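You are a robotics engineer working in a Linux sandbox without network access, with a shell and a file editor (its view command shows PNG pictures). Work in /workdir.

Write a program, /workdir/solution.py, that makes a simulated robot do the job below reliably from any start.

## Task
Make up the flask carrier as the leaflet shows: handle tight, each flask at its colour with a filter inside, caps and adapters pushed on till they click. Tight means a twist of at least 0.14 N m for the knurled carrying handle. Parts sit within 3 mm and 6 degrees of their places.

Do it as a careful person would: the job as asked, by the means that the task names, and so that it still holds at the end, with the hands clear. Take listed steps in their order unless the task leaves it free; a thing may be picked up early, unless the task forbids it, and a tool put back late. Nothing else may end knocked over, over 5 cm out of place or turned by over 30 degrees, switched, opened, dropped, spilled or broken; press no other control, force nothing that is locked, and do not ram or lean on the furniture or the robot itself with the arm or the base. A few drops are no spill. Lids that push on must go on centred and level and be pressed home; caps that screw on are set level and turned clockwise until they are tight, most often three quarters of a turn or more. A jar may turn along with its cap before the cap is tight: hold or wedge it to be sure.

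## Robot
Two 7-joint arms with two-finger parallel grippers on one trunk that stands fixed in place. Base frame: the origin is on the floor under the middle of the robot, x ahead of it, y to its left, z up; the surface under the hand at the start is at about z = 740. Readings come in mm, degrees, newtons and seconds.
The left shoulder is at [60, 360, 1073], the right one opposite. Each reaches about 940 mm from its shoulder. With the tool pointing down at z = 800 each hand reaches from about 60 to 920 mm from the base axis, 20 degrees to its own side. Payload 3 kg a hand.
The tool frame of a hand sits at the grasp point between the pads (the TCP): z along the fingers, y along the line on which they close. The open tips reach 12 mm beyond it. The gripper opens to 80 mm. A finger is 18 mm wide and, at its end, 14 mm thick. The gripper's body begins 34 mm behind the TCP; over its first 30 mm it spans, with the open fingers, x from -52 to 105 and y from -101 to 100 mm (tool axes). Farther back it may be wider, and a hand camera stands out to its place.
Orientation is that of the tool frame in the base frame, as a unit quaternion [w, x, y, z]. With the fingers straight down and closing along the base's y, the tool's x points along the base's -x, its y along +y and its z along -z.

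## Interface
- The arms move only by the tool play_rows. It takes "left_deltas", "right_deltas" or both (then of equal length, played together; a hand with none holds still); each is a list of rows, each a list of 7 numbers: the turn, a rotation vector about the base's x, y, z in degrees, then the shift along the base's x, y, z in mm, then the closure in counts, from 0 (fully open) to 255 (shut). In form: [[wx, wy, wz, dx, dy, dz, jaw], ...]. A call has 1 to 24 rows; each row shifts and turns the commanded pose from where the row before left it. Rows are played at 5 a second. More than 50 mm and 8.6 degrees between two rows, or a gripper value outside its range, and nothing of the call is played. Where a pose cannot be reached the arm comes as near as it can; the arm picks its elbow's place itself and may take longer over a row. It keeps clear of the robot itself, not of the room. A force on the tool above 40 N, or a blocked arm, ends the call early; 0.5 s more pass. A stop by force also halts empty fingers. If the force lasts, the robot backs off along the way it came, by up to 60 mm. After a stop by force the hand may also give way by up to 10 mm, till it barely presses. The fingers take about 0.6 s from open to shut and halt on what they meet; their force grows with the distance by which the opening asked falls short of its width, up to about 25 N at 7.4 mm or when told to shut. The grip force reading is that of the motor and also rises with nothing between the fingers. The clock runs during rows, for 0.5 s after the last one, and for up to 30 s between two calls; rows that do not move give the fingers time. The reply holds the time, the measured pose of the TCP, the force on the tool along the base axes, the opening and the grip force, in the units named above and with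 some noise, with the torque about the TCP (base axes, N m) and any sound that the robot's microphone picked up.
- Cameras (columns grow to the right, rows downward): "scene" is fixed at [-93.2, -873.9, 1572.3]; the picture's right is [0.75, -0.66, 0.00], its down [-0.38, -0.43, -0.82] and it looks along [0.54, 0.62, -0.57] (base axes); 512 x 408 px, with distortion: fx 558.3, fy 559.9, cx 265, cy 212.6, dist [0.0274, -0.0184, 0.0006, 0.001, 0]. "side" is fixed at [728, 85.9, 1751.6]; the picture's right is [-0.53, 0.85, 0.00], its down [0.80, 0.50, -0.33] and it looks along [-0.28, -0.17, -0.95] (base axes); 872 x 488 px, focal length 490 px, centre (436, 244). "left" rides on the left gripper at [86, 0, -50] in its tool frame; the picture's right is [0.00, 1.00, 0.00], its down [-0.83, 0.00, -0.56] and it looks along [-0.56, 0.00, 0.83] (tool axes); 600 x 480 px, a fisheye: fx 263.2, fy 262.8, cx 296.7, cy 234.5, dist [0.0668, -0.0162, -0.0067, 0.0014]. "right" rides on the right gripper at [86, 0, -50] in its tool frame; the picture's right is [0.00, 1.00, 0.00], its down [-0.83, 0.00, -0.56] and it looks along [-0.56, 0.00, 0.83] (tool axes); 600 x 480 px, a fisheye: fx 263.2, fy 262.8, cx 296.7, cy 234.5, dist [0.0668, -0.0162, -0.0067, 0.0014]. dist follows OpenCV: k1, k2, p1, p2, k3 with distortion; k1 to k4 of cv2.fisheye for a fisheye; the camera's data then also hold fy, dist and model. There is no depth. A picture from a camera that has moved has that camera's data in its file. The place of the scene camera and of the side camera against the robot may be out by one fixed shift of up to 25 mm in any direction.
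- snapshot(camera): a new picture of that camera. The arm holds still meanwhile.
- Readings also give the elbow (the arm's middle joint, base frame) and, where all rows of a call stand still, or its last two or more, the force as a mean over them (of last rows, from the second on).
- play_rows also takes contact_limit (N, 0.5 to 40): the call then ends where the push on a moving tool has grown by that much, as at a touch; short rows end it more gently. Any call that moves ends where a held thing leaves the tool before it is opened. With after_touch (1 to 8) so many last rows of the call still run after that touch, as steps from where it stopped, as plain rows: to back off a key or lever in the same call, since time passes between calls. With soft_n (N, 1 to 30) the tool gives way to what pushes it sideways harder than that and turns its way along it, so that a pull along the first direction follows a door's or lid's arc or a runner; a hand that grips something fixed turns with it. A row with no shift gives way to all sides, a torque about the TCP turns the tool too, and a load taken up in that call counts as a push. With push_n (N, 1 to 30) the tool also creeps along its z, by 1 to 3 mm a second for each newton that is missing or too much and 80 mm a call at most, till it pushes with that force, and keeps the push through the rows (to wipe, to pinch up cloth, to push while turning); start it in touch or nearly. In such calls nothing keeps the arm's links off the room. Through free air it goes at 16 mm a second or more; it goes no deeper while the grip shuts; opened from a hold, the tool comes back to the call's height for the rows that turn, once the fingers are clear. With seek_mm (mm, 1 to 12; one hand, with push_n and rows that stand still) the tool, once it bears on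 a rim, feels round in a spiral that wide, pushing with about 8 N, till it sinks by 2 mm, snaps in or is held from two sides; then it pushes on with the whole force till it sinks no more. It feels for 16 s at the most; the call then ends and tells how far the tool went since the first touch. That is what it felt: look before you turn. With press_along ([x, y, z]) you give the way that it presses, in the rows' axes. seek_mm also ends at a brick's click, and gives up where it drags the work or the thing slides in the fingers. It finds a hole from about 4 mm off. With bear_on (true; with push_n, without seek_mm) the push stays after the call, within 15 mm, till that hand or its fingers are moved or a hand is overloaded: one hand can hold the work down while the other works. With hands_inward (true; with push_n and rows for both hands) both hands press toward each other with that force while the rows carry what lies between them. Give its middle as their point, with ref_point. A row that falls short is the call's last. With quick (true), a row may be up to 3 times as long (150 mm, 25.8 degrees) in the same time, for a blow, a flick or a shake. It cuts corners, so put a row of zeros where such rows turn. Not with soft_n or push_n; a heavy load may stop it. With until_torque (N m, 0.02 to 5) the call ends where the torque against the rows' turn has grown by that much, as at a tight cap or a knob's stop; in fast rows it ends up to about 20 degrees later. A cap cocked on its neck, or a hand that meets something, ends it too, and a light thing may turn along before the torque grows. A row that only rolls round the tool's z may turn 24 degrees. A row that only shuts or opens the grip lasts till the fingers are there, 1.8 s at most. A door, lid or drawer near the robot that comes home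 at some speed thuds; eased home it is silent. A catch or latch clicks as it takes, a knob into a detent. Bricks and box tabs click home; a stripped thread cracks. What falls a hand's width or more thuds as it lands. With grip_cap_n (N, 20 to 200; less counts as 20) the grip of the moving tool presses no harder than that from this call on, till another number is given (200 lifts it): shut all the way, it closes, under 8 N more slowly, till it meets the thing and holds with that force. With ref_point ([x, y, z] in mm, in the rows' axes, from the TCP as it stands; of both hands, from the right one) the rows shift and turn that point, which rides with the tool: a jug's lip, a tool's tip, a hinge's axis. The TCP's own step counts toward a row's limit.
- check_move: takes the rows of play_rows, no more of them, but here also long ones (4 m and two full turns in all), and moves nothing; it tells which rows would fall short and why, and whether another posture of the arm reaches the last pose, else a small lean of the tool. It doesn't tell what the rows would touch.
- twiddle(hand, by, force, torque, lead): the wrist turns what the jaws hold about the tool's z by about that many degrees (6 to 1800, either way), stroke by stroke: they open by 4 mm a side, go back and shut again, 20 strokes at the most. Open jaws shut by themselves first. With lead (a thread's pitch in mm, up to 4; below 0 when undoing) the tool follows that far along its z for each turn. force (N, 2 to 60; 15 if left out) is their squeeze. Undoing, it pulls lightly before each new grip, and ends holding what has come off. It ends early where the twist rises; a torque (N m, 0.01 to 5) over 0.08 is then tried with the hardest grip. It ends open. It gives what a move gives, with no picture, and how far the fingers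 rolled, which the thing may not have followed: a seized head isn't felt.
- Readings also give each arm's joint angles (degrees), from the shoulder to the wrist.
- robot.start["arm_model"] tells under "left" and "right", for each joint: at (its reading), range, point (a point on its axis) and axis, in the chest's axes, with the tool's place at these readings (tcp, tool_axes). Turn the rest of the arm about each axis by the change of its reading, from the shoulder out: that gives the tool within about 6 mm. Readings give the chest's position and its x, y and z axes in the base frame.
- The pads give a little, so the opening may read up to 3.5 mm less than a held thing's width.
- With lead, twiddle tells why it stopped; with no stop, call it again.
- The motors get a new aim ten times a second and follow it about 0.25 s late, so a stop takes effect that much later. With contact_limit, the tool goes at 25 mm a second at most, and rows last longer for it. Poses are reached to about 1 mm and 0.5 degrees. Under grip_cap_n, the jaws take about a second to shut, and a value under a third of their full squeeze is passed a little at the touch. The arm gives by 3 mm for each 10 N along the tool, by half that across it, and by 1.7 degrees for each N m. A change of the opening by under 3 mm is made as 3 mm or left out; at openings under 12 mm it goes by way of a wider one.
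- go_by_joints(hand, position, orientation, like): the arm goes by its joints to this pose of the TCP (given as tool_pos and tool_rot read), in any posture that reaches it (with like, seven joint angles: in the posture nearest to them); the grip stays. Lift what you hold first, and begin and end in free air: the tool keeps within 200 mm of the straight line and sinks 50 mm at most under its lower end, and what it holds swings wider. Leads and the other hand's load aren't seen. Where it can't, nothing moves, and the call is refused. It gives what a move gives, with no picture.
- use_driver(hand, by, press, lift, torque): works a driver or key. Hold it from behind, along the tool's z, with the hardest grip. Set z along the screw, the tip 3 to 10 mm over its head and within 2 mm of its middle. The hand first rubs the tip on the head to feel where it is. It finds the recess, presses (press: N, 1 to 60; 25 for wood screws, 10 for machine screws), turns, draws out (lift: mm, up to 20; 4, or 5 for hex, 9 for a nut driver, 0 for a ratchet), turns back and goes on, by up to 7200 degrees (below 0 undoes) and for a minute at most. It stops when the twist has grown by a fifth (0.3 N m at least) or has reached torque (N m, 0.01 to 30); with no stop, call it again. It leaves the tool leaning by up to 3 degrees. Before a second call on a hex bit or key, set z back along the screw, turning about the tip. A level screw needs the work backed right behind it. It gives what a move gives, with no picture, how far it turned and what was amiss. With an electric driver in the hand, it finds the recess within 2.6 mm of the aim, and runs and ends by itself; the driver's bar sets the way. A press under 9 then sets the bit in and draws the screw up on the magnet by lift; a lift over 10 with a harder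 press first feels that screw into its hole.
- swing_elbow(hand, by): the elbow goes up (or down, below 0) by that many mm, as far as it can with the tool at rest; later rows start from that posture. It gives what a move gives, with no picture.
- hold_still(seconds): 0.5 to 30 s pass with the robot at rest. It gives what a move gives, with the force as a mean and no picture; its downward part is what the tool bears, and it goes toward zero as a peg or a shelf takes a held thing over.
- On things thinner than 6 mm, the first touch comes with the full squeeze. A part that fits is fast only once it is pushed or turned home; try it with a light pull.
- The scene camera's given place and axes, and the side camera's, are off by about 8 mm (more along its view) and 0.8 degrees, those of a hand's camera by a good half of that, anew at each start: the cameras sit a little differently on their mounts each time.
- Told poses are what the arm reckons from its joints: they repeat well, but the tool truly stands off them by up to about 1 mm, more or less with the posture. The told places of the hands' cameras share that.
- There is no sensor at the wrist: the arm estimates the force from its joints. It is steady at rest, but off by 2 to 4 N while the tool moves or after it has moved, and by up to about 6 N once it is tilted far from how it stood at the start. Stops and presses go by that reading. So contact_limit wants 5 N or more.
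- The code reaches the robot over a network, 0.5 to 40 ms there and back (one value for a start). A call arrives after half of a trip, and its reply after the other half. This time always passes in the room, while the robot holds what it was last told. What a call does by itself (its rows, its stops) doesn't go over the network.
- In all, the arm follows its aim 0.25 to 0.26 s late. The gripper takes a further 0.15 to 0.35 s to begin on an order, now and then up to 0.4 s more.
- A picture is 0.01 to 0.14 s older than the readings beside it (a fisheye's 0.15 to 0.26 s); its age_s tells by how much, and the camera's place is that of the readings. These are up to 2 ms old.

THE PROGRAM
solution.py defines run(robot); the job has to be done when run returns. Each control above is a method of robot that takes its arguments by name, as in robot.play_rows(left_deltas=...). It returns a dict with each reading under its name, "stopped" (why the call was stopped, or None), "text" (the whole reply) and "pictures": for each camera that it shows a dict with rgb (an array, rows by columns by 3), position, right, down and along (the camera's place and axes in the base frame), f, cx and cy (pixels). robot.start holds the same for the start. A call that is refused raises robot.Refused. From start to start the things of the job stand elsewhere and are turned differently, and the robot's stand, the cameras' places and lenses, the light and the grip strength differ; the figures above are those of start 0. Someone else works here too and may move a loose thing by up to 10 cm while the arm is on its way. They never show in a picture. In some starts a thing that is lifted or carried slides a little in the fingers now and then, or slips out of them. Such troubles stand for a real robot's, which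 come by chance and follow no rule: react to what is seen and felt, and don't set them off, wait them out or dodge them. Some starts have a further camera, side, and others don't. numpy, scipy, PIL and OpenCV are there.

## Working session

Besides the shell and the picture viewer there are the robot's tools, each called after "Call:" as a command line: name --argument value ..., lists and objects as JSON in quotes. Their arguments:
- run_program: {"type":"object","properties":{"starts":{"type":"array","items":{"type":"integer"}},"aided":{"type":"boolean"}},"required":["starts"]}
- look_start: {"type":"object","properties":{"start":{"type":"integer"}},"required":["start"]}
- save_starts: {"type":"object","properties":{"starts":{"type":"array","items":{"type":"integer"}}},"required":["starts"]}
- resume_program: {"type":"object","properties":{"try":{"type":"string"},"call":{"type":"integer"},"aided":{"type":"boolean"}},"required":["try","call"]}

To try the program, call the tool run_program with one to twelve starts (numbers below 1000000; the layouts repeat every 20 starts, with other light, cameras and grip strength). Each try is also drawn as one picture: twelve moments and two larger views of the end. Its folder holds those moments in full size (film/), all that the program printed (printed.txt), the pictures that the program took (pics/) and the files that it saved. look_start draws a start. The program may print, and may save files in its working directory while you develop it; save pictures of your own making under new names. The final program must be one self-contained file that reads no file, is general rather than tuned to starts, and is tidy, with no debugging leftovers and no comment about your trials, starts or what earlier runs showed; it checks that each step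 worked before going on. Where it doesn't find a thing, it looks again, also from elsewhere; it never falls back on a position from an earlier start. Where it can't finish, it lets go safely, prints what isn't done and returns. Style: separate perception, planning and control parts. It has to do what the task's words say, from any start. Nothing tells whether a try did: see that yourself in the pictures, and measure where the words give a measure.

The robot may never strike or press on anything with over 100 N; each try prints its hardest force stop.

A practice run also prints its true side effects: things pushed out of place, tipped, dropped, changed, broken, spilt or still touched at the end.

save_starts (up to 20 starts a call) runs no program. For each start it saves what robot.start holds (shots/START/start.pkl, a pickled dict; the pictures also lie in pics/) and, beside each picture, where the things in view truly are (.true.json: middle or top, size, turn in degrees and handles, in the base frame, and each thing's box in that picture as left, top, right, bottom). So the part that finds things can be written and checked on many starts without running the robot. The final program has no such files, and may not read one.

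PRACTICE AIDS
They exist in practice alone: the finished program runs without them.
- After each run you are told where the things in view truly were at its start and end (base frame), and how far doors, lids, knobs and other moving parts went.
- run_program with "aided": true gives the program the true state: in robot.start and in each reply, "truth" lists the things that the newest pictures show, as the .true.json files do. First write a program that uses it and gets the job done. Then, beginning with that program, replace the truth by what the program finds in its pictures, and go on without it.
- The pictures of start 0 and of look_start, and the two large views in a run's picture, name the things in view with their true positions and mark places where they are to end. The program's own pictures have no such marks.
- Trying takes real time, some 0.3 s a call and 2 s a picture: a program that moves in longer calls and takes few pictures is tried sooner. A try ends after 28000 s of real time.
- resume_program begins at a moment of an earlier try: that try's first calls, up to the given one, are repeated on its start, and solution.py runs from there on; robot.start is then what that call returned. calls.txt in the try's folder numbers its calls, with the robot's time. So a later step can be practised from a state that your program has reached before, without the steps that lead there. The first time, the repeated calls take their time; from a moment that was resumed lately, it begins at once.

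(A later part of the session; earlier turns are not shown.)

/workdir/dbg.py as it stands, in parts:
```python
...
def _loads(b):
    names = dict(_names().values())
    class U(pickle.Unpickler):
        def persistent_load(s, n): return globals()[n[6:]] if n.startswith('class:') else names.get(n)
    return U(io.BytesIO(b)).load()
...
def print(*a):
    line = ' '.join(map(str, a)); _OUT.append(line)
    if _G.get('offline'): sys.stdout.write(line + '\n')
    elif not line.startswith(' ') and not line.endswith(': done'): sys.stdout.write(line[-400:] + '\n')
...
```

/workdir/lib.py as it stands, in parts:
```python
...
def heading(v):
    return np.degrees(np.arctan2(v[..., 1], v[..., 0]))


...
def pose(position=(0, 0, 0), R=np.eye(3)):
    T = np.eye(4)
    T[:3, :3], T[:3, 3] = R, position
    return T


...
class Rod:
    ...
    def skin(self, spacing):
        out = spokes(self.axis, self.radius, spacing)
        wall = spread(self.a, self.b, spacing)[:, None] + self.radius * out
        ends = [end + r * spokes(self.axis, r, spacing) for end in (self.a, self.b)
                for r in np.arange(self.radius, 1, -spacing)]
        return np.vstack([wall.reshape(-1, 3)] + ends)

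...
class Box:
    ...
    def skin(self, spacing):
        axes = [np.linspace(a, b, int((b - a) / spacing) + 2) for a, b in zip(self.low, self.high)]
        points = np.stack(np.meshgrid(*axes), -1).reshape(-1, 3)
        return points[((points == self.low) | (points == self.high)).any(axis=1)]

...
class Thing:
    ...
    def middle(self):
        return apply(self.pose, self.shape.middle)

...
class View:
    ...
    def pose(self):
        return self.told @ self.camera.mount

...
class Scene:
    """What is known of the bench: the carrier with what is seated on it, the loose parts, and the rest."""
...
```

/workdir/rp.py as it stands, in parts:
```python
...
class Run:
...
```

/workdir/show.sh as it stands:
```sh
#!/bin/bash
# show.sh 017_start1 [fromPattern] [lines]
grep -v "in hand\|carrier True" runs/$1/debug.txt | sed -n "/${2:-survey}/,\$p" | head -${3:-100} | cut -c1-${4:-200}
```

View /workdir/v/a.png

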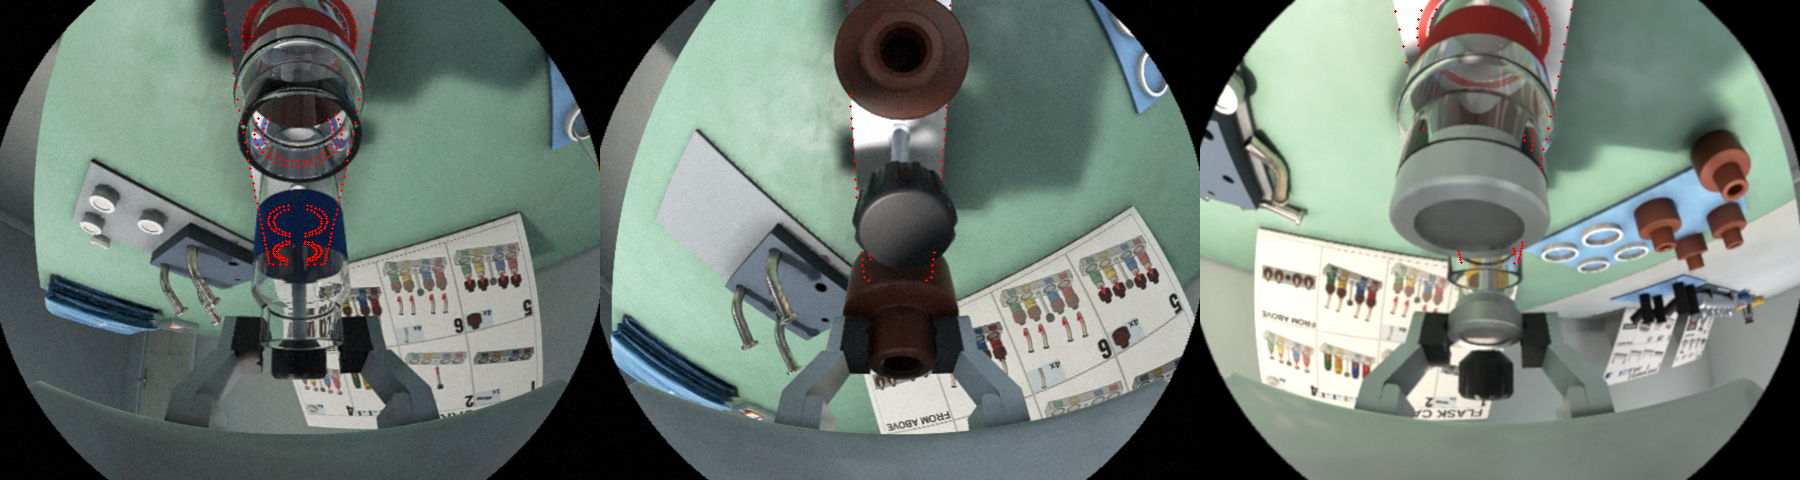

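```bash
cd /workdir && grep -h "stopped=[^N]" runs/0*/debug.txt | sed 's/.*stopped=//' | sed 's/[0-9.]\+/N/g' | sort | uniq -c | sort -rn | cut -c1-220; grep "confirm True\|confirm False" runs/0*/debug.txt | awk '{for(i=1;i<=NF;i++) if($i=="tilt" && $(i+1)>45){print; break}}' | sed 's/runs.//; s/.debug.txt://' | cut -c1-170
```

```text
     29 stopped in row N (right hand): the force on the tool changed by as much as was asked; the commanded pose now lies on the row's line, as far along as t heard=None
     15 stopped in row N (left hand): the held thing left the tool; the commanded pose is now the measured one heard=None
     12 stopped in row N (right hand): the held thing left the tool; the commanded pose is now the measured one heard=None
     11 the twist at the wrist rose to the torque asked for heard=None
      2 stopped in row N (right hand): the force on the tool passed its limit at N N (the readings are from after the stop); the commanded pose is now the me heard=None
      1 stopped in row N (right hand): the held thing left the tool; the commanded pose is now the measured one heard=thud, thud
      1 stopped in row N (right hand): the force on the tool passed its limit at N N (the readings are from after the stop); the commanded pose is now the m heard=None
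      1 stopped in row N (left hand): the force on the tool changed by as much as was asked; the commanded pose now lies on the row's line, as far along as th heard=None
015_start2   #562 t866 confirm True q 0.39 at [ 688.6 -447.   749.2] tilt 88.1 | err [-0.4 -1.   0.2] true tilt 92
015_start2   #564 t873 confirm True q 0.54 at [ 689.  -446.7  748.1] tilt 88.8 | err [-0.  -0.7 -0.9] true tilt 92
015_start2   #566 t880 confirm True q 0.57 at [ 688.5 -446.3  748.8] tilt 89.2 | err [-0.5 -0.3 -0.2] true tilt 92
015_start2   #586 t930 confirm True q 0.37 at [ 659.  -499.5  748.5] tilt 86.6 | err [-1.   0.5 -0.5] true tilt 92
015_start2   #606 t979 confirm True q 0.38 at [ 638.  -502.6  750. ] tilt 90.3 | err [-1.  -0.6  1. ] true tilt 92
015_start2   #608 t986 confirm True q 0.40 at [ 637.9 -502.1  749.3] tilt 90.8 | err [-1.1 -0.1  0.3] true tilt 92
015_start2   #675 t1097 confirm True q 0.48 at [ 806.6 -239.2  749.3] tilt 87.4 | err [-0.4 -0.2  0.3] true tilt 92
015_start2   #677 t1106 confirm True q 0.47 at [ 806.2 -239.   749.7] tilt 87.9 | err [-0.8 -0.   0.7] true tilt 92
015_start2   #691 t1160 confirm True q 0.47 at [ 806.6 -238.6  748.8] tilt 88.3 | err [-0.4  0.4 -0.2] true tilt 92
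015_start2   #707 t1214 confirm True q 0.47 at [ 820.1 -242.4  749.8] tilt 87.9 | err [ 0.1 -1.4  0.8] true tilt 92
015_start2   #727 t1264 confirm True q 0.42 at [ 679.4 -499.2  750.7] tilt 90.5 | err [ 0.4 -0.2  1.7] true tilt 92
015_start2   #747 t1310 confirm True q 0.38 at [ 681.4 -500.3  751.1] tilt 90.2 | err [0.4 0.7 2.1] true tilt 92
015_start2   #764 t1352 confirm True q 0.42 at [ 681.3 -500.4  750.6] tilt 89.7 | err [ 0.3 -0.4  1.6] true tilt 92
015_start2   #781 t1393 confirm True q 0.40 at [ 680.9 -499.9  749.6] tilt 90.6 | err [-0.1  1.1  0.6] true tilt 92
015_start2   #802 t1439 confirm True q 0.41 at [ 681.  -500.7  750.4] tilt 89.2 | err [-0.   0.3  1.4] true tilt 92
015_start2   #820 t1480 confirm True q 0.40 at [ 680.1 -500.   751.1] tilt 89.7 | err [ 0.1 -0.   2.1] true tilt 92
015_start2   #838 t1520 confirm True q 0.37 at [ 681.  -500.2  751. ] tilt 89.9 | err [-0.  -0.2  2. ] true tilt 92
016_start2   #580 t877 confirm True q 0.49 at [ 806.7 -238.6  749.1] tilt 88.0 | err [-0.3  0.4  0.1] true tilt 92
016_start2   #596 t906 confirm True q 0.49 at [ 806.3 -238.9  749.6] tilt 89.9 | err [-0.7  0.1  0.6] true tilt 92
016_start2   #616 t935 confirm True q 0.46 at [ 649.8 -461.5  750. ] tilt 89.1 | err [-0.2 -0.5  1. ] true tilt 92
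016_start2   #686 t1036 confirm True q 0.46 at [ 780.1 -374.9  750.2] tilt 88.8
016_start2   #688 t1040 confirm True q 0.45 at [ 780.2 -374.5  748.1] tilt 90.9
016_start2   #690 t1044 confirm True q 0.42 at [ 780.  -374.1  747.9] tilt 91.4
016_start2   #716 t1091 confirm True q 0.38 at [ 695.8 -467.3  749.5] tilt 91.9
016_start2   #876 t1302 confirm True q 0.50 at [ 721.6 -223.2  751.8] tilt 98.4 | err [-0.4 -0.2  0.8] true tilt 100
016_start2   #878 t1306 confirm True q 0.52 at [ 722. -224.  751.] tilt 98.4 | err [-0. -1.  0.] true tilt 100
016_start2   #880 t1308 confirm True q 0.51 at [ 722.  -224.   750.7] tilt 97.4 | err [ 0.  -1.  -0.3] true tilt 100
016_start2   #897 t1331 confirm True q 0.37 at [ 726.5 -187.   751.8] tilt 96.4 | err [-0.5  1.   2.8] true tilt 92
016_start2   #918 t1363 confirm True q 0.39 at [ 539.9 -305.5  761.1] tilt 92.8 | err [-2.1  0.5  6.1] true tilt 92
017_start1   #577 t977 confirm True q 0.52 at [ 604.2 -265.5  751.6] tilt 92.8 | err [ 0.2 -1.5  0.6] true tilt 90
017_start1   #589 t1056 confirm True q 0.42 at [ 657.1 -436.2  747.9] tilt 88.7
017_start1   #604 t1108 confirm True q 0.48 at [ 529.9 -402.1  754.5] tilt 90.7 | err [ 0.9 -1.1 -0.5] true tilt 92
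017_start1   #606 t1139 confirm True q 0.46 at [ 529.7 -402.2  754.8] tilt 90.5 | err [ 0.7 -1.2 -0.2] true tilt 92
017_start1   #621 t1221 confirm True q 0.41 at [ 658.9 -478.5  747.5] tilt 91.1
017_start1   #623 t1244 confirm True q 0.43 at [ 659.2 -478.6  747.1] tilt 91.6
017_start1   #626 t1252 confirm True q 0.41 at [ 658.5 -478.8  747.8] tilt 90.3
017_start1   #670 t1388 confirm True q 0.41 at [ 451.2 -183.5  747.9] tilt 89.1
017_start6   #609 t1026 confirm True q 0.34 at [ 554.9 -274.5  749.1] tilt 94.0 | err [-0.1 -1.5 -2.9] true tilt 103
017_start6   #611 t1028 confirm True q 0.38 at [ 555.7 -274.8  748.2] tilt 93.2 | err [ 0.7 -1.8 -3.8] true tilt 103
017_start6   #626 t1077 confirm True q 0.43 at [ 549.1 -237.3  748.1] tilt 89.3 | err [ 0.1 -1.3 -0.9] true tilt 92
017_start6   #628 t1080 confirm True q 0.46 at [ 549.2 -237.6  747.7] tilt 89.1 | err [ 0.2 -1.6 -1.3] true tilt 92
017_start6   #630 t1083 confirm True q 0.47 at [ 549.3 -237.   747.9] tilt 88.8 | err [ 0.3 -1.  -1.1] true tilt 92
017_start6   #646 t1133 confirm True q 0.54 at [ 452.8 -347.4  755.5] tilt 89.9 | err [-0.2 -0.4  0.5] true tilt 92
017_start6   #710 t1217 confirm True q 0.40 at [ 653.6 -458.   749.6] tilt 90.6
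017_start6   #727 t1250 confirm True q 0.52 at [ 453.9 -358.3  756. ] tilt 90.9
017_start6   #729 t1253 confirm True q 0.60 at [ 453.9 -358.2  755.2] tilt 91.2
017_start7   #739 t1170 confirm True q 0.41 at [ 680.6 -154.3  748.6] tilt 90.3 | err [-0.4 -0.3 -0.4] true tilt 92
017_start7   #779 t1286 confirm True q 0.38 at [ 697.6 -118.4  746.1] tilt 93.8 | err [-2.4  0.6 -2.9] true tilt 92
017_start7   #790 t1325 confirm True q 0.41 at [ 698.9 -118.7  749. ] tilt 91.1 | err [-1.1  0.3 -0. ] true tilt 92
021_start40   #73 t112 confirm True q 0.38 at [ 582.4 -343.2  748. ] tilt 89.9 | err [ 1.4  0.8 -3. ] true tilt 90
022_start42   #610 t1013 confirm True q 0.50 at [582.7  47.9 747.5] tilt 180.0 | err [-0.3 -0.1  0.5] true tilt 180
022_start42   #923 t1396 confirm True q 0.34 at [ 807.2 -237.5  750.3] tilt 88.8 | err [0.2 1.5 1.3] true tilt 92
022_start42   #996 t1489 confirm True q 0.28 at [ 722.1 -223.3  744. ] tilt 87.5 | err [ 0.1 -0.3 -8. ] true tilt 101
022_start42   #1020 t1530 confirm True q 0.31 at [ 717.3 -176.3  748. ] tilt 90.0 | err [-0.7  0.7 -1. ] true tilt 92
022_start42   #1023 t1534 confirm True q 0.30 at [ 716.8 -177.2  748. ] tilt 90.0 | err [-1.2 -0.2 -1. ] true tilt 92
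022_start42   #1138 t1671 confirm True q 0.31 at [ 780.7 -374.3  749.8] tilt 90.6
022_start45   #60 t104 confirm True q 0.38 at [ 798.4 -188.5  751.2] tilt 86.6 | err [1.4 0.5 0.2] true tilt 86
022_start45   #85 t150 confirm True q 0.50 at [ 807.8 -308.7  751.4] tilt 86.6 | err [0.8 0.3 0.4] true tilt 87
022_start45   #521 t835 confirm True q 0.57 at [567.8 -58.3 747.6] tilt 180.0 | err [0.8 0.7 0.6] true tilt 180
022_start45   #881 t1292 confirm False q 0.03 at [ 736.8 -367.3  748. ] tilt 64.7 | err [11.8 -4.3 -1. ] true tilt 92
022_start45   #893 t1313 confirm True q 0.41 at [ 725.2 -362.8  748.1] tilt 90.1 | err [ 0.2  0.2 -0.9] true tilt 92
022_start45   #969 t1405 confirm True q 0.18 at [ 555.6 -346.8  748. ] tilt 64.7
022_start45   #972 t1407 confirm True q 0.18 at [ 557.8 -343.3  748.1] tilt 64.7
022_start45   #991 t1432 confirm True q 0.19 at [ 606.3 -393.8  748. ] tilt 64.6
022_start45   #1014 t1466 confirm True q 0.40 at [ 607.  -402.4  748. ] tilt 90.1
022_start48   #1014 t1493 confirm True q 0.38 at [ 777.7 -154.5  751.8] tilt 90.4 | err [-0.3  0.5  0.8] true tilt 89
022_start48   #1039 t1542 confirm True q 0.40 at [ 833.2 -276.9  748.1] tilt 90.0 | err [ 0.2  0.1 -0.9] true tilt 92
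022_start48   #1060 t1585 confirm True q 0.30 at [ 842.4 -307.6  748.1] tilt 89.9 | err [ 1.4  0.4 -0.9] true tilt 92
022_start48   #1081 t1631 confirm True q 0.35 at [ 819.4 -337.2  747.9] tilt 90.0 | err [ 0.4 -0.2 -1.1] true tilt 92
022_start48   #1101 t1672 confirm True q 0.39 at [ 821.4 -359.9  748.1] tilt 90.0 | err [ 1.4  0.1 -0.9] true tilt 92
022_start48   #1121 t1715 confirm True q 0.30 at [ 829.2 -382.2  748.1] tilt 89.9 | err [ 1.2  0.8 -0.9] true tilt 92
022_start48   #1140 t1757 confirm True q 0.38 at [ 789.6 -374.4  748. ] tilt 90.0 | err [ 0.6  0.6 -1. ] true tilt 92
022_start48   #1160 t1801 confirm True q 0.36 at [ 764.4 -380.9  748. ] tilt 90.0 | err [ 0.4  1.1 -1. ] true tilt 92
022_start48   #1180 t1840 confirm True q 0.35 at [ 787.1 -373.1  748. ] tilt 90.0 | err [ 0.1  0.9 -1. ] true tilt 92
022_start48   #1200 t1880 confirm True q 0.30 at [ 764.9 -380.4  748.1] tilt 90.0 | err [ 0.9  1.6 -0.9] true tilt 92
022_start48   #1220 t1920 confirm True q 0.37 at [ 787.4 -373.2  748. ] tilt 90.0 | err [ 0.4 -0.2 -1. ] true tilt 92
022_start48   #1240 t1964 confirm True q 0.32 at [ 760.6 -378.1  748. ] tilt 90.0 | err [ 0.6  0.9 -1. ] true tilt 92
022_start48   #1260 t2003 confirm True q 0.35 at [ 772.7 -367.4  748. ] tilt 90.1 | err [-0.3  0.6 -1. ] true tilt 92
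022_start48   #1280 t2048 confirm True q 0.30 at [ 740.1 -361.2  748. ] tilt 90.1 | err [ 0.1  0.8 -1. ] true tilt 92
022_start48   #1303 t2096 confirm True q 0.36 at [ 715.1 -369.6  748. ] tilt 90.0 | err [ 0.1  0.4 -1. ] true tilt 92
022_start48   #1326 t2139 confirm True q 0.38 at [ 689.1 -375.5  748. ] tilt 90.0 | err [ 0.1  0.5 -1. ] true tilt 92
022_start56   #803 t1167 confirm True q 0.37 at [ 601.3 -226.9  746.3] tilt 97.5 | err [-6.7 -4.9 -6.7] true tilt 107
022_start56   #806 t1174 confirm True q 0.41 at [ 607.5 -223.9  747.5] tilt 89.0 | err [-0.5 -1.9 -5.5] true tilt 107
022_start56   #831 t1231 confirm True q 0.38 at [ 709.9 -240.6  754. ] tilt 90.0 | err [-1.1 -1.6  2. ] true tilt 90
022_start56   #855 t1285 confirm True q 0.40 at [ 710.4 -197.7  748. ] tilt 90.0 | err [ 0.4 -1.7 -1. ] true tilt 92
022_start56   #877 t1325 confirm True q 0.40 at [ 766.6 -460.   748. ] tilt 90.2 | err [ 0.6 -1.  -1. ] true tilt 92
022_start56   #1052 t1725 confirm True q 0.21 at [ 541.9 -207.8  748. ] tilt 90.0 | err [-11.1   0.2 -22. ] true tilt 90
022_start56   #1077 t1774 confirm True q 0.41 at [ 491.3 -158.7  747.9] tilt 90.1 | err [ 0.3 -0.7 -1.1] true tilt 92
022_start56   #1080 t1777 confirm True q 0.39 at [ 492.2 -158.7  748. ] tilt 90.0 | err [ 1.2 -0.7 -1. ] true tilt 92
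```

```bash
cd /workdir && ./show.sh 022_start56 "adapter at green" 40 220
```

```text
   #944 t1401 == state 24: adapter at green
adapter at green: no way to take it was found
   #944 t1401 == state 25: adapter at green
   #956 t1425 discover adapter 1/1 10s
adapter at green: no way to take it was found
   #956 t1425 == state 26: adapter at green
   #965 t1453 discover adapter 1/1 10s
adapter at green: no way to take it was found
   #965 t1453 == state 27: adapter at green
   #974 t1482 discover adapter 1/1 10s
adapter at green: no way to take it was found
   #974 t1482 == state 28: adapter at green
   #983 t1508 discover adapter 1/1 9s
adapter at green: no way to take it was found
   #983 t1508 == state 29: adapter at green
   #992 t1535 discover adapter 1/1 9s
adapter at green: no way to take it was found
   #992 t1535 == state 30: adapter at green
   #1001 t1563 discover adapter 1/1 9s
adapter at green: no way to take it was found
   #1001 t1563 == state 31: adapter at green
   #1010 t1590 discover adapter 1/1 10s
adapter at green: no way to take it was found
   #1010 t1590 == state 32: adapter at green
   #1019 t1618 discover adapter 1/1 9s
adapter at green: no way to take it was found
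   #1019 t1618 == state 33: adapter at green
   #1028 t1644 discover adapter 1/1 10s
adapter at green: no way to take it was found
   #1028 t1644 == state 34: adapter at green
   #1037 t1674 discover adapter 1/1 10s
adapter at green: no way to take it was found
   #1037 t1674 == state 35: adapter at green
   #1046 t1701 discover adapter 1/1 9s
   #1046 t1701 choose 18.3s right tilt 0 pt [ 0. 16. 63.] depth 0.0 open 1.0 yaw 70 lean 0 cost 36.9
   #1052 t1725 confirm True q 0.21 at [ 541.9 -207.8  748. ] tilt 90.0 | err [-11.1   0.2 -22. ] true tilt 90
   #1055 t1734 [play_rows] stopped=stopped in row 4 (right hand): the force on the tool changed by as much as was asked; the commanded pose now lies on the row's line, as far along as t heard=None
   #1056 t1735 [play_rows] stopped=stopped in row 3 (right hand): the force on the tool changed by as much as was asked; the commanded pose now lies on the row's line, as far along as t heard=None
   #1061 t1744 slid [-72.  40.  -0.] of [-72.  40.   0.]
   #1061 t1744 == state 36: adapter at green
```

```bash
cd /workdir && grep -v "carrier True" runs/022_start56/debug.txt | awk '/#790|#79[0-9]|#80[0-9]/{f=1} f' | head -75 | cut -c1-190; echo ......; grep -v "carrier True" runs/022_start56/debug.txt | awk '/state 36/{f=1} f' | head -30 | cut -c1-190
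```

```text
   #792 t1144 lower -0.4 True 934.6:0 931.8:0 930.4:0 928.4:0 926.2:0 924.0:0 921.9:3 917.9:3 915.4:6 914.8:8 914.4:10 913.8:12 913.1:14 913.0:16 909.4:9* 909.2:13 909.1:15 909.2:6 F [ 1.9 -
   #795 t1148 seated adapter True q 0.54 dz 0.3 yaw -0.8 true 0.5 at [563.4 -86.  910.3] tilt 0.2
   #795 t1148 == state 19: adapter at yellow
   #795 t1148 choose 3.9s right tilt 110 pt [0. 0. 6.] depth 4 open 19.0 yaw 43 lean 4 cost 28.0
   #803 t1167 confirm True q 0.37 at [ 601.3 -226.9  746.3] tilt 97.5 | err [-6.7 -4.9 -6.7] true tilt 107
   #806 t1174 confirm True q 0.41 at [ 607.5 -223.9  747.5] tilt 89.0 | err [-0.5 -1.9 -5.5] true tilt 107
   #809 t1184 [play_rows] stopped=stopped in row 3 (right hand): the force on the tool changed by as much as was asked; the commanded pose now lies on the row's line, as far along as t heard
   #810 t1185 [play_rows] stopped=stopped in row 3 (right hand): the force on the tool changed by as much as was asked; the commanded pose now lies on the row's line, as far along as t heard
   #813 t1191 [play_rows] stopped=stopped in row 5 (right hand): the force on the tool passed its limit at 40 N (the readings are from after the stop); the commanded pose is now the me heard
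   #815 t1194 slid [-50.   3.   0.] of [-112.   24.    0.]
   #815 t1194 == state 20: adapter at yellow
   #819 t1199    NEW POS angled steel adapter [ 552. -208.  770.] yaw 135.0 tilt 90
   #825 t1206 discover adapter 2/2 9s
   #825 t1206 choose 18.4s right tilt 0 pt [ 0.  1. 46.] depth 0.0 open 1.0 yaw 10 lean 0 cost 35.1
   #831 t1231 confirm True q 0.38 at [ 709.9 -240.6  754. ] tilt 90.0 | err [-1.1 -1.6  2. ] true tilt 90
   #835 t1239 [play_rows] stopped=stopped in row 3 (right hand): the force on the tool changed by as much as was asked; the commanded pose now lies on the row's line, as far along as t heard
   #839 t1246 slid [-0. 31. -0.] of [ 0. 32.  0.]
   #839 t1246 == state 21: adapter at yellow
   #842 t1248    NEW POS angled steel adapter [ 710. -196.  749.] yaw 77.0 tilt 92
   #848 t1256 discover adapter 2/2 8s
   #848 t1256 choose 16.9s right tilt -90 pt [ 0. 23. 70.] depth 6 open 30.0 yaw -158 lean 5 cost 34.2
   #855 t1285 confirm True q 0.40 at [ 710.4 -197.7  748. ] tilt 90.0 | err [ 0.4 -1.7 -1. ] true tilt 92
   #863 t1296 took w 11.2 F 26.2 right tilt -90 pt [ 0. 23. 70.] depth 6 open 30.0 yaw -158 lean 5 cost 32.3
   #865 t1297    in hand: true [-21.9 -14.5   3.1] tilt 92 believed [-21.6 -14.6   4.8] w 11.2
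   #865 t1297 held q 0.32 moved [-0.2  0.   0.2] at [ 710.2 -197.9  801.1] tilt 89.1 | err [ 0.2  0.1 -1.9] true tilt 92
   #865 t1297 show None
   #865 t1297 hand_over False 0.0s
   #871 t1312 set_down True 0.5s at [ 766.5 -460.2  748. ] tilt 90.0
   #871 t1312 == state 22: adapter at yellow
   #871 t1312 choose 6.5s right tilt 90 pt [ 0.  0. 12.] depth 7.5 open 30.0 yaw 128 lean 0 cost 20.6
   #874 t1322    NEW POS angled steel adapter [ 766. -459.  749.] yaw -131.0 tilt 92
   #877 t1325 confirm True q 0.40 at [ 766.6 -460.   748. ] tilt 90.2 | err [ 0.6 -1.  -1. ] true tilt 92
   #885 t1335 took w 11.6 F 25.6 right tilt 90 pt [ 0.  0. 12.] depth 7.5 open 30.0 yaw 129 lean 0 cost 19.0
   #887 t1337    in hand: true [-33.9  16.9   4.6] tilt 91 believed [-32.   17.5   5.5] w 11.6
   #887 t1337 held q 0.22 moved [-0.1  0.   0.2] at [ 766.5 -459.8  801.9] tilt 90.2 | err [ 0.5 -1.8 -1.1] true tilt 91
   #894 t1348    in hand: true [-33.1  18.5   5.4] tilt 44 believed [-32.1  17.6   5.7] w 11.6
   #895 t1348    in hand: true [-33.1  18.5   5.4] tilt 44 believed [-32.1  17.6   5.7] w 11.6
   #895 t1348 held q 0.59 moved [-0.1 -0.  -0. ] at [ 484.6    5.4 1015. ] tilt 42.9 | err [ 0.6 -0.6 -1. ] true tilt 44
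   #897 t1350    in hand: true [-33.1  18.4   5.4] tilt 44 believed [-32.2  17.6   5.7] w 11.6
   #898 t1350    in hand: true [-33.1  18.4   5.4] tilt 44 believed [-32.2  17.6   5.7] w 11.6
   #898 t1350 held q 0.52 moved [-0.1  0.1 -0.2] at [ 484.5    5.4 1015.2] tilt 43.0 | err [ 0.5 -0.6 -0.8] true tilt 44
   #898 t1350 show left tilt -15 pt [ 0.  0. 43.] depth 0.0 open 26.0 yaw -25 lean 50 cost 7.2
   #906 t1360 took w 11.9 F 26.1 left tilt -15 pt [ 0.  0. 43.] depth 0.0 open 26.0 yaw -25 lean 50 cost 7.2
   #909 t1363    in hand: true [18.  -0.5  2.8] tilt 44 believed [17.3  0.   3.5] w 11.9
   #910 t1363    in hand: true [18.  -0.5  2.8] tilt 44 believed [17.3  0.   3.5] w 11.9
   #910 t1363 held q 0.41 moved [0.2 0.3 0. ] at [ 484.3    5.7 1015.1] tilt 43.1 | err [ 0.3 -0.3 -0.9] true tilt 44
   #911 t1365 hand_over True 1.3s
   #911 t1365 == state 23: adapter at yellow
   #916 t1371    in hand: true [17.6 -0.2  3. ] tilt 1 believed [17.2 -0.1  3.4] w 11.9
   #916 t1371 held q 0.50 moved [ 0.1 -0.4 -0.1] at [564.1   9.7 975.6] tilt 0.2 | err [ 0.1 -0.3 -0.4] true tilt 1
   #916 t1371 support cap q 0.46 at [581.1  11.1 862.5] tilt 0.1 | err [ 0.1 -0.9 -0.5] true tilt 0
   #918 t1372    in hand: true [17.7 -0.4  2.8] tilt 1 believed [17.3 -0.5  3.3] w 11.9
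   #918 t1372 held q 0.46 moved [0.1 0.  0.1] at [563.1  10.9 941.4] tilt 0.2 | err [ 0.1 -0.1 -0.6] true tilt 1
   #918 t1372 support cap q 0.45 at [580.4  11.4 862.5] tilt 0.1 | err [-0.6 -0.6 -0.5] true tilt 0
   #937 t1394 [play_rows] stopped=None heard=snap
   #941 t1398 lower 0.1 True 933.3:0 931.2:1 929.2:1 927.1:1 925.5:0 923.4:2 921.4:4 917.2:4 915.2:7 914.5:9 914.0:11 913.8:11 913.4:13 912.8:13 908.9:11* 908.9:12 908.8:14 908.8:18 908.9:9 
   #944 t1401    NEW POS angled steel adapter [563.  10. 911.] yaw 94.0 tilt 0
   #944 t1401 seated adapter True q 0.46 dz 0.0 yaw 2.1 true 3.3 at [562.4  10.3 910. ] tilt 0.1 | err [-0.6  0.3 -1. ] true tilt 0
   #944 t1401 == state 24: adapter at green
adapter at green: no way to take it was found
   #944 t1401 == state 25: adapter at green
   #956 t1425 discover adapter 1/1 10s
adapter at green: no way to take it was found
   #956 t1425 == state 26: adapter at green
   #965 t1453 discover adapter 1/1 10s
adapter at green: no way to take it was found
   #965 t1453 == state 27: adapter at green
   #974 t1482 discover adapter 1/1 10s
adapter at green: no way to take it was found
   #974 t1482 == state 28: adapter at green
   #983 t1508 discover adapter 1/1 9s
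adapter at green: no way to take it was found
   #983 t1508 == state 29: adapter at green
   #992 t1535 discover adapter 1/1 9s
adapter at green: no way to take it was found
......
   #1061 t1744 == state 36: adapter at green
   #1065 t1749    NEW POS angled steel adapter [ 491. -158.  749.] yaw 108.0 tilt 92
   #1071 t1756 discover adapter 1/1 9s
   #1071 t1756 choose 14.1s right tilt 15 pt [ 0.  1. 46.] depth 0.0 open 1.0 yaw 30 lean 15 cost 36.1
   #1077 t1774 confirm True q 0.41 at [ 491.3 -158.7  747.9] tilt 90.1 | err [ 0.3 -0.7 -1.1] true tilt 92
   #1080 t1777 confirm True q 0.39 at [ 492.2 -158.7  748. ] tilt 90.0 | err [ 1.2 -0.7 -1. ] true tilt 92
   #1088 t1787 took w 11.6 F 26.0 right tilt 90 pt [ 0.  0. 12.] depth 7.5 open 30.0 yaw 9 lean 0 cost 16.6
   #1090 t1789    in hand: true [-31.6  18.1   5. ] tilt 92 believed [-32.   17.5   5.5] w 11.6
   #1090 t1789 held q 0.30 moved [-2.   0.1  2.3] at [ 493.4 -158.   799.3] tilt 91.3 | err [ 2.4 -0.  -2.7] true tilt 92
   #1092 t1792 [play_rows] stopped=stopped in row 7 (right hand): the held thing left the tool; the commanded pose is now the measured one heard=thud, thud
adapter at green: the part slipped out of the hand
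   #1093 t1793 == state 37: adapter at green
   #1097 t1796    NEW POS angled steel adapter [ 407. -187.    9.] yaw -155.0 tilt 92
   #1103 t1803 discover adapter 1/1 8s
adapter at green: no way to take it was found
   #1103 t1803 == state 38: adapter at green
   #1112 t1832 discover adapter 1/1 9s
adapter at green: no way to take it was found
   #1112 t1832 == state 39: adapter at green
   #1123 t1863 discover adapter 1/1 8s
adapter at green: no way to take it was found
Stopping: the adapter at green could not be put in place
Not done: adapter at green
   #1125 t1880 end cpu 450
```

```bash
cd /workdir && grep -v "carrier True" runs/022_start42/debug.txt | grep -B42 -A16 "#610 t1013" | grep -v "lower\|NEW POS.*flask" | cut -c1-170; grep -v "carrier True" runs/022_start45/debug.txt | grep -B22 "#521 t835" | cut -c1-170
```

```text
   #470 t793    in hand: true [ 2.5  0.4 10.9] tilt 81 believed [ 3.6 -0.6  8.5] w 29.0
   #470 t793 held q 0.33 moved [-0.2 -0.   0.1] at [ 500.4   -5.5 1007.3] tilt 108.9 | err [-1.6 -1.5  1.3] true tilt 81
   #472 t794    in hand: true [ 2.4  0.3 11.1] tilt 81 believed [ 3.6 -0.7  8.9] w 29.0
   #473 t794    in hand: true [ 2.4  0.3 11.1] tilt 81 believed [ 3.6 -0.7  8.9] w 29.0
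   #473 t794 held q 0.34 moved [-0.2  0.   0.1] at [ 500.5   -5.5 1007.1] tilt 108.7 | err [-1.5 -1.5  1.1] true tilt 81
   #473 t794 show left tilt 180 pt [0. 0. 1.] depth 0.0 open 42.0 yaw 0 lean 71 cost 5.8
   #478 t802 took w 28.6 F 34.7 left tilt 180 pt [0. 0. 1.] depth 0.0 open 42.0 yaw 0 lean 71 cost 5.8
   #481 t805    in hand: true [-0.9  1.6  4.9] tilt 81 believed [ 0.1 -0.   6.5] w 28.6
   #482 t805    in hand: true [-0.9  1.6  4.9] tilt 81 believed [ 0.1 -0.   6.5] w 28.6
   #482 t805 held q 0.24 moved [-0.   0.   0.1] at [ 500.5   -5.6 1007.1] tilt 108.7 | err [-1.5 -1.6  1.1] true tilt 81
   #483 t806 hand_over True 1.3s
   #488 t816 [play_rows] stopped=stopped in row 7 (left hand): the force on the tool changed by as much as was asked; the commanded pose now lies on the row's line, as fa
   #491 t820 set_down True 0.2s at [581.9  52.5 747.5] tilt 180.0
   #491 t820 == state 10: filter at blue
   #491 t820 choose 1.8s right tilt 12 pt [ 0.  0. 19.] depth 0.0 open 47.0 yaw 0 lean 11 cost 3.8
   #496 t833    NEW POS white filter insert [583.  48. 747.] yaw 154.0 tilt 180
   #496 t833 confirm True q 0.69 at [ 623.2 -238.6  753.6] tilt 0.7 | err [0.2 0.4 0.6] true tilt 0
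   #504 t842 took w 29.0 F 35.1 right tilt 12 pt [ 0.  0. 19.] depth 0.0 open 47.0 yaw 0 lean 12 cost 3.6
   #508 t848    in hand: true [ 1.8 -0.6 11.4] tilt 1 believed [ 2.4 -0.1 11.4] w 29.0
   #508 t848 held q 0.55 moved [-0.2  0.  -0.3] at [591.3 -54.7 907.2] tilt 0.3 | err [-0.7  0.3  0.2] true tilt 1
   #508 t848 support blue flask q 0.37 at [591.4 -56.3 800.9] tilt 0.2 | err [ 0.4  1.7 -0.1] true tilt 0
   #510 t849    in hand: true [ 3.  -0.5 10.9] tilt 0 believed [ 2.2 -0.  11.1] w 29.0
   #510 t849 held q 0.48 moved [-0.1  0.  -0.2] at [591.5 -56.1 873.2] tilt 0.3 | err [0.5 0.9 0.2] true tilt 0
   #510 t849 support blue flask q 0.14 at [591.7 -56.7 800.9] tilt 0.2 | err [ 0.7  1.3 -0.1] true tilt 0
   #528 t869    NEW POS white filter insert [591. -59. 854.] yaw 124.0 tilt 0
   #528 t869 seated filter True q 0.58 dz -0.1  at [591.9 -57.3 853.9] tilt 0.1 | err [ 0.9  1.7 -0.1] true tilt 0
   #528 t869 == state 11: filter at yellow
   #528 t869 choose 1.8s right tilt 0 pt [ 0.  0. 18.] depth 0.0 open 47.0 yaw 0 lean 1 cost 5.0
   #532 t877 confirm True q 0.77 at [ 622.6 -301.2  753.4] tilt 1.4 | err [0.6 0.8 0.4] true tilt 0
   #540 t887 took w 29.1 F 34.9 right tilt 0 pt [ 0.  0. 18.] depth 0.0 open 47.0 yaw 0 lean 1 cost 4.9
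   #544 t893    in hand: true [ 0.2 -0.3  9.9] tilt 1 believed [ 0.  -0.1 10. ] w 29.1
   #544 t893 held q 0.58 moved [ 0.3 -0.  -1.1] at [675.8 -12.9 907. ] tilt 3.3 | err [-0.2  0.1  1. ] true tilt 1
   #544 t893 support yellow flask q 0.19 at [675.9 -13.  800.8] tilt 0.0 | err [ 0.9  1.  -0.2] true tilt 0
   #547 t899    in hand: true [0.5 0.6 9.8] tilt 2 believed [ 0.3 -0.1  8.9] w 29.1
   #547 t899 held q 0.61 moved [-0.1 -0.1 -0.2] at [675.7 -12.3 873.1] tilt 0.2 | err [-0.3  0.7  1.1] true tilt 2
   #547 t899 support yellow flask q 0.44 at [672.6 -13.1 800.8] tilt 0.0 | err [-2.4  0.9 -0.2] true tilt 0
   #601 t998    NEW POS white filter insert [675. -13. 854.] yaw 80.0 tilt 0
   #601 t998 seated filter True q 0.62 dz -0.1  at [672.8 -12.3 853.9] tilt 0.1 | err [-2.2  0.7 -0.1] true tilt 0
   #601 t998 == state 12: filter at green
   #601 t998 choose 1.4s left tilt 180 pt [0. 0. 1.] depth 0.0 open 46.0 yaw -45 lean 0 cost 13.8
   #610 t1013    NEW POS brown rubber cap [519.  33. 763.] yaw 147.0 tilt 0
   #610 t1013 confirm True q 0.50 at [582.7  47.9 747.5] tilt 180.0 | err [-0.3 -0.1  0.5] true tilt 180
   #618 t1023 took w 29.0 F 34.6 left tilt 180 pt [0. 0. 1.] depth 0.0 open 46.0 yaw -45 lean 0 cost 13.6
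   #620 t1025    in hand: true [0.7 0.  6.4] tilt 180 believed [ 0.1 -0.   6.5] w 29.0
   #620 t1025 held q 0.65 moved [-0.2  0.  -0.3] at [582.6  47.4 801.2] tilt 179.4 | err [ 0.6 -0.6  0.2] true tilt 180
   #626 t1037    in hand: true [0.9 0.2 6.4] tilt 95 believed [-0.2  0.   6.2] w 29.0
   #627 t1037    in hand: true [-0.  -0.2  6.3] tilt 95 believed [-0.2  0.   6.2] w 29.0
   #627 t1037 held q 0.52 moved [ 2.   0.1 -1.4] at [ 499.6   13.3 1012.6] tilt 92.2 | err [-1.4  1.3  0.6] true tilt 95
   #629 t1038    in hand: true [ 0.  -0.2  6.2] tilt 95 believed [1.6 0.  5.1] w 29.0
   #630 t1038    in hand: true [ 0.  -0.2  6.2] tilt 95 believed [1.6 0.  5.1] w 29.0
   #630 t1038 held q 0.51 moved [ 0.1  0.1 -0. ] at [ 499.5   13.3 1012.5] tilt 92.2 | err [-1.5  1.3  0.5] true tilt 95
   #630 t1038 show right tilt 12 pt [ 0.  0. 19.] depth 0.0 open 43.0 yaw -173 lean 83 cost 6.3
   #638 t1048 took w 29.1 F 35.9 right tilt 12 pt [ 0.  0. 19.] depth 0.0 open 43.0 yaw -173 lean 83 cost 6.3
   #641 t1051    in hand: true [2.1 0.2 9.4] tilt 95 believed [ 2.4 -0.1 11.4] w 29.1
   #642 t1051    in hand: true [2.1 0.2 9.4] tilt 95 believed [ 2.4 -0.1 11.4] w 29.1
   #642 t1051 held q 0.39 moved [ 0.  -0.1  0. ] at [ 499.5   13.4 1012.6] tilt 92.2 | err [-0.5  1.4  0.6] true tilt 95
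   #643 t1053 hand_over True 1.2s
   #643 t1053 == state 13: filter at green
   #478 t765 set_down False 1.4s False
   #486 t783    in hand: true [ 2.7  0.  11.3] tilt 93 believed [ 2.4 -0.  11.2] w 29.1
   #487 t783    in hand: true [ 2.7  0.  11.3] tilt 93 believed [ 2.4 -0.  11.2] w 29.1
   #487 t783 held q 0.45 moved [-0.1 -0.   0.1] at [ 500.    -6.8 1008.8] tilt 94.5 | err [-0.   0.2 -0.2] true tilt 93
   #489 t785    in hand: true [ 2.7  0.  11.5] tilt 93 believed [ 2.6 -0.1 11.5] w 29.1
   #490 t785    in hand: true [ 2.7  0.  11.5] tilt 93 believed [ 2.6 -0.1 11.5] w 29.1
   #490 t785 held q 0.50 moved [-0.1 -0.  -0. ] at [ 500.    -6.8 1008.8] tilt 94.5 | err [ 0.   0.2 -0.2] true tilt 93
   #490 t785 show left tilt 180 pt [0. 0. 1.] depth 0.0 open 42.0 yaw -180 lean 85 cost 5.4
   #498 t795 took w 28.9 F 25.9 left tilt 180 pt [0. 0. 1.] depth 0.0 open 42.0 yaw -180 lean 85 cost 5.4
   #501 t798    in hand: true [ 0.3 -0.1  6.2] tilt 93 believed [-0.   0.1  6.5] w 28.9
   #502 t798    in hand: true [ 0.3 -0.1  6.2] tilt 93 believed [-0.   0.1  6.5] w 28.9
   #502 t798 held q 0.59 moved [-0.  -0.2 -0. ] at [ 500.1   -6.7 1008.6] tilt 94.4 | err [ 0.1  0.3 -0.4] true tilt 93
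   #503 t800 hand_over True 1.4s
   #503 t800 == state 12: filter at green
   #504 t800    in hand: true [ 0.3 -0.   6.3] tilt 93 believed [ 0.2 -0.4  6. ] w 28.9
   #504 t800 held q 0.79 moved [-0.1 -0.  -0.2] at [ 500.    -6.6 1008.5] tilt 94.4 | err [ 0.   0.4 -0.5] true tilt 93
   #504 t800 show None
   #504 t800 hand_over False 0.0s
   #512 t819 set_down True 0.9s at [566.2 -58.  747.5] tilt 180.0
   #512 t819 == state 13: filter at green
   #512 t819 choose 0.6s right tilt 180 pt [0. 0. 1.] depth 0.0 open 46.0 yaw 30 lean 0 cost 12.9
   #518 t832    NEW POS white filter insert [567. -59. 747.] yaw -11.0 tilt 180
   #521 t835 confirm True q 0.57 at [567.8 -58.3 747.6] tilt 180.0 | err [0.8 0.7 0.6] true tilt 180
```

```bash
cd /workdir && grep -c "slipped" runs/0*/debug.txt | grep -v ":0"; grep "confirm False" runs/0*/debug.txt | cut -c1-170; cat > t31.py <<'EOF'
from rp import *
for name in ['017_start1','022_start42','019_start43','019_start44','018_start45','017_start6','017_start7','019_start48','019_start49','019_start50','019_start51','019_start52','019_start53','019_start54','019_start55','019_start56','018_start40']:
    R=Run(name); sc=dbg._loads(R.states[0][2])['scene']; s=Scene(); vars(s).update(sc)
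    print(name,'carrier',s.carrier.middle[:2].round(),round(heading(s.carrier.pose[:3,0])),'tray',s.tray.middle[:2].round(),'mat',s.mat.middle[:2].round(),'near',[round(t.skin[:,0].min()) for t in (s.carrier,s.tray,s.mat)],'leaf',s.leaflet and s.leaflet.pose[:2,3].round())
EOF
python3 t31.py
```

```text
runs/015_start2/debug.txt:1
runs/016_start2/debug.txt:1
runs/017_start7/debug.txt:1
runs/022_start45/debug.txt:1
runs/022_start56/debug.txt:1
runs/015_start2/debug.txt:   #552 t826 confirm False q 0.01 at [ 659.7 -500.1  784.8] tilt 4.7
runs/022_start42/debug.txt:   #676 t1094 confirm False q 0.01 at [516.8 114.4 765.4] tilt 10.6
runs/022_start45/debug.txt:   #881 t1292 confirm False q 0.03 at [ 736.8 -367.3  748. ] tilt 64.7 | err [11.8 -4.3 -1. ] true tilt 92
017_start1 carrier [542. -44.] 0 tray [ 549. -356.] mat [558. 131.] near [400, 415, 419] leaf [ 761. -208.]Traceback (most recent call last):
  File "/workdir/t31.py", line 4, in <module>
    print(name,'carrier',s.carrier.middle[:2].round(),round(heading(s.carrier.pose[:3,0])),'tray',s.tray.middle[:2].round(),'mat',s.mat.middle[:2].round(),'near',[round(t.skin[:,0].min()) for t in (s.carrier,s.tray,s.mat)],'leaf',s.leaflet and s.leaflet.pose[:2,3].round())
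                                                                                                                                  ^^^^^^^^^^^^
AttributeError: 'NoneType' object has no attribute 'middle'
```

```bash
cd /workdir && sed -i "s/    print(name,'carrier'.*/    print(name,'carrier',s.carrier.middle[:2].round(),round(heading(s.carrier.pose[:3,0])),'tray',s.tray.middle[:2].round(),'mat',s.mat and s.mat.middle[:2].round(),'near',[t and round(t.skin[:,0].min()) for t in (s.carrier,s.tray,s.mat)],'leaf',s.leaflet and s.leaflet.pose[:2,3].round())/" t31.py && python3 t31.py; for r in 017_start7 022_start45; do grep -v "carrier True" runs/$r/debug.txt | grep -B9 -A5 slipped | cut -c1-200; done; grep -h "NEW POS.*carrier" runs/0*/debug.txt | head
```

```text
017_start1 carrier [542. -44.] 0 tray [ 549. -356.] mat [558. 131.] near [400, 415, 419] leaf [ 761. -208.]
022_start42 carrier [632. -36.] 28 tray [ 649. -304.] mat None near [491, 516, None] leaf [871. -78.]
019_start43 carrier [555. -20.] 57 tray [ 560. -255.] mat [550. 250.] near [450, 423, 416] leaf [782.  19.]
019_start44 carrier [547.   7.] 7 tray [ 542. -206.] mat [561. 287.] near [402, 405, 426] leaf [765. -13.]
018_start45 carrier [663. 105.] 24 tray [ 649. -204.] mat [654. 292.] near [519, 516, 518] leaf [856.  18.]
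017_start6 carrier [545. -64.] -153 tray [ 549. -354.] mat [548. 141.] near [403, 416, 414] leaf [ 724. -188.]
017_start7 carrier [544.  64.] -70 tray [ 543. -210.] mat [550. 301.] near [464, 405, 416] leaf [772.   5.]
019_start48 carrier [655.   8.] -41 tray [ 649. -205.] mat [650. 300.] near [525, 516, 516] leaf [870. -30.]
019_start49 carrier [526. -67.] 9 tray [ 546. -248.] mat [550. 250.] near [380, 407, 416] leaf [786. -38.]
019_start50 carrier [464.  44.] 143 tray [ 450. -204.] mat [451. 300.] near [331, 316, 317] leaf [685.  64.]
019_start51 carrier [547. -69.] 143 tray [ 546. -368.] mat [549. 150.] near [414, 412, 414] leaf [776. -74.]
019_start52 carrier [652.  40.] -88 tray [ 649. -204.] mat [648. 283.] near [614, 516, 511] leaf [873. -18.]
019_start53 carrier [596. -89.] 0 tray [ 600. -305.] mat [615. 190.] near [453, 467, 480] leaf [823. -62.]
019_start54 carrier [571.  10.] -160 tray [ 598. -304.] mat [601. 200.] near [426, 465, 466] leaf [820. -89.]
019_start55 carrier [661. -61.] 171 tray [ 634. -353.] mat [664. 157.] near [516, 498, 528] leaf [ 880. -112.]
019_start56 carrier [581. -36.] 90 tray [ 600. -306.] mat [599. 200.] near [547, 467, 465] leaf [833. -55.]
018_start40 carrier [567.  -0.] 150 tray [ 549. -255.] mat [552. 253.] near [428, 416, 414] leaf [769. -28.]
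   #134 t334 held q 0.60 moved [ 0.2  0.1 -0.3] at [527.9 108.9 841.1] tilt 0.4 | err [ 0.9 -0.1  0.1] true tilt 0
   #151 t353 lower 0.6 False 888.7:-1 886.4:-1 884.3:-1 882.7:-1 880.2:-1 876.8:-2 873.9:-2 870.1:-2 866.4:-2 863.3:-2 859.5:-1 858.3:-1 856.9:-1 F [-0.1 -1.6 -1.4]
   #154 t356    NEW POS blue-taped flask [527. 107. 801.] yaw -144.0 tilt 0
   #154 t356 seated blue flask True q 0.25 dz 0.0  at [527.4 108.1 801. ] tilt 0.4 | err [0.4 1.1 0. ] true tilt 0
   #154 t356 == state 3: yellow flask at yellow
   #154 t356 choose 0.1s left tilt -12 pt [  0.   0. 108.] depth 0.0 open 48.5 yaw -15 lean 12 cost 2.8
   #156 t360 confirm True q 0.52 at [653.  258.9 799. ] tilt 0.1 | err [ 1.   0.9 -0. ] true tilt 0
   #162 t368 took w 30.1 F 29.4 left tilt -12 pt [  0.   0. 108.] depth 0.0 open 48.5 yaw -15 lean 12 cost 2.6
   #163 t370 [play_rows] stopped=stopped in row 6 (left hand): the held thing left the tool; the commanded pose is now the measured one heard=None
yellow flask at yellow: the part slipped out of the hand
   #164 t371 == state 4: yellow flask at yellow
   #170 t381 discover yellow flask True 1 1s
   #170 t381 choose 1.0s left tilt -12 pt [  0.   0. 108.] depth 0.0 open 48.5 yaw 15 lean 12 cost 2.9
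   #172 t383 confirm True q 0.53 at [653.4 259.8 799.1] tilt 0.4 | err [0.4 0.8 0.1] true tilt 0
   #180 t393 took w 30.2 F 29.6 left tilt -12 pt [  0.   0. 108.] depth 0.0 open 48.5 yaw 15 lean 12 cost 2.6
   #158 t346 twist -0.26
   #162 t350 twist 0.26
   #166 t354    NEW POS knurled carrying handle [662. 105. 834.] yaw 13.0 tilt 0
   #166 t354 seated handle True q 0.50 dz 0.3  at [661.3 104.8 834.1] tilt 0.5 | err [-0.7 -0.2  0.1] true tilt 0
   #166 t354 == state 3: red flask at red
   #166 t354 choose 0.1s left tilt 0 pt [  0.   0. 106.] depth 0.0 open 48.5 yaw -0 lean 0 cost 0.6
   #170 t361 confirm True q 0.46 at [755.8 336.7 799. ] tilt 0.2 | err [ 1.8 -0.3  0. ] true tilt 0
   #178 t371 took w 30.4 F 26.3 left tilt 0 pt [  0.   0. 106.] depth 0.0 open 48.5 yaw -0 lean 0 cost 0.6
   #179 t372 [play_rows] stopped=stopped in row 5 (left hand): the held thing left the tool; the commanded pose is now the measured one heard=None
red flask at red: the part slipped out of the hand
   #180 t374 == state 4: red flask at red
   #186 t381 discover red flask 1/1 1s
   #186 t381 choose 0.8s left tilt 0 pt [  0.   0. 106.] depth 0.0 open 48.5 yaw -30 lean 0 cost 0.9
   #189 t385 confirm True q 0.48 at [754.5 336.9 800. ] tilt 0.1 | err [ 0.5 -0.1  1. ] true tilt 0
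   #197 t395 took w 30.2 F 26.2 left tilt 0 pt [  0.   0. 106.] depth 0.0 open 48.5 yaw -30 lean 0 cost 0.6
```

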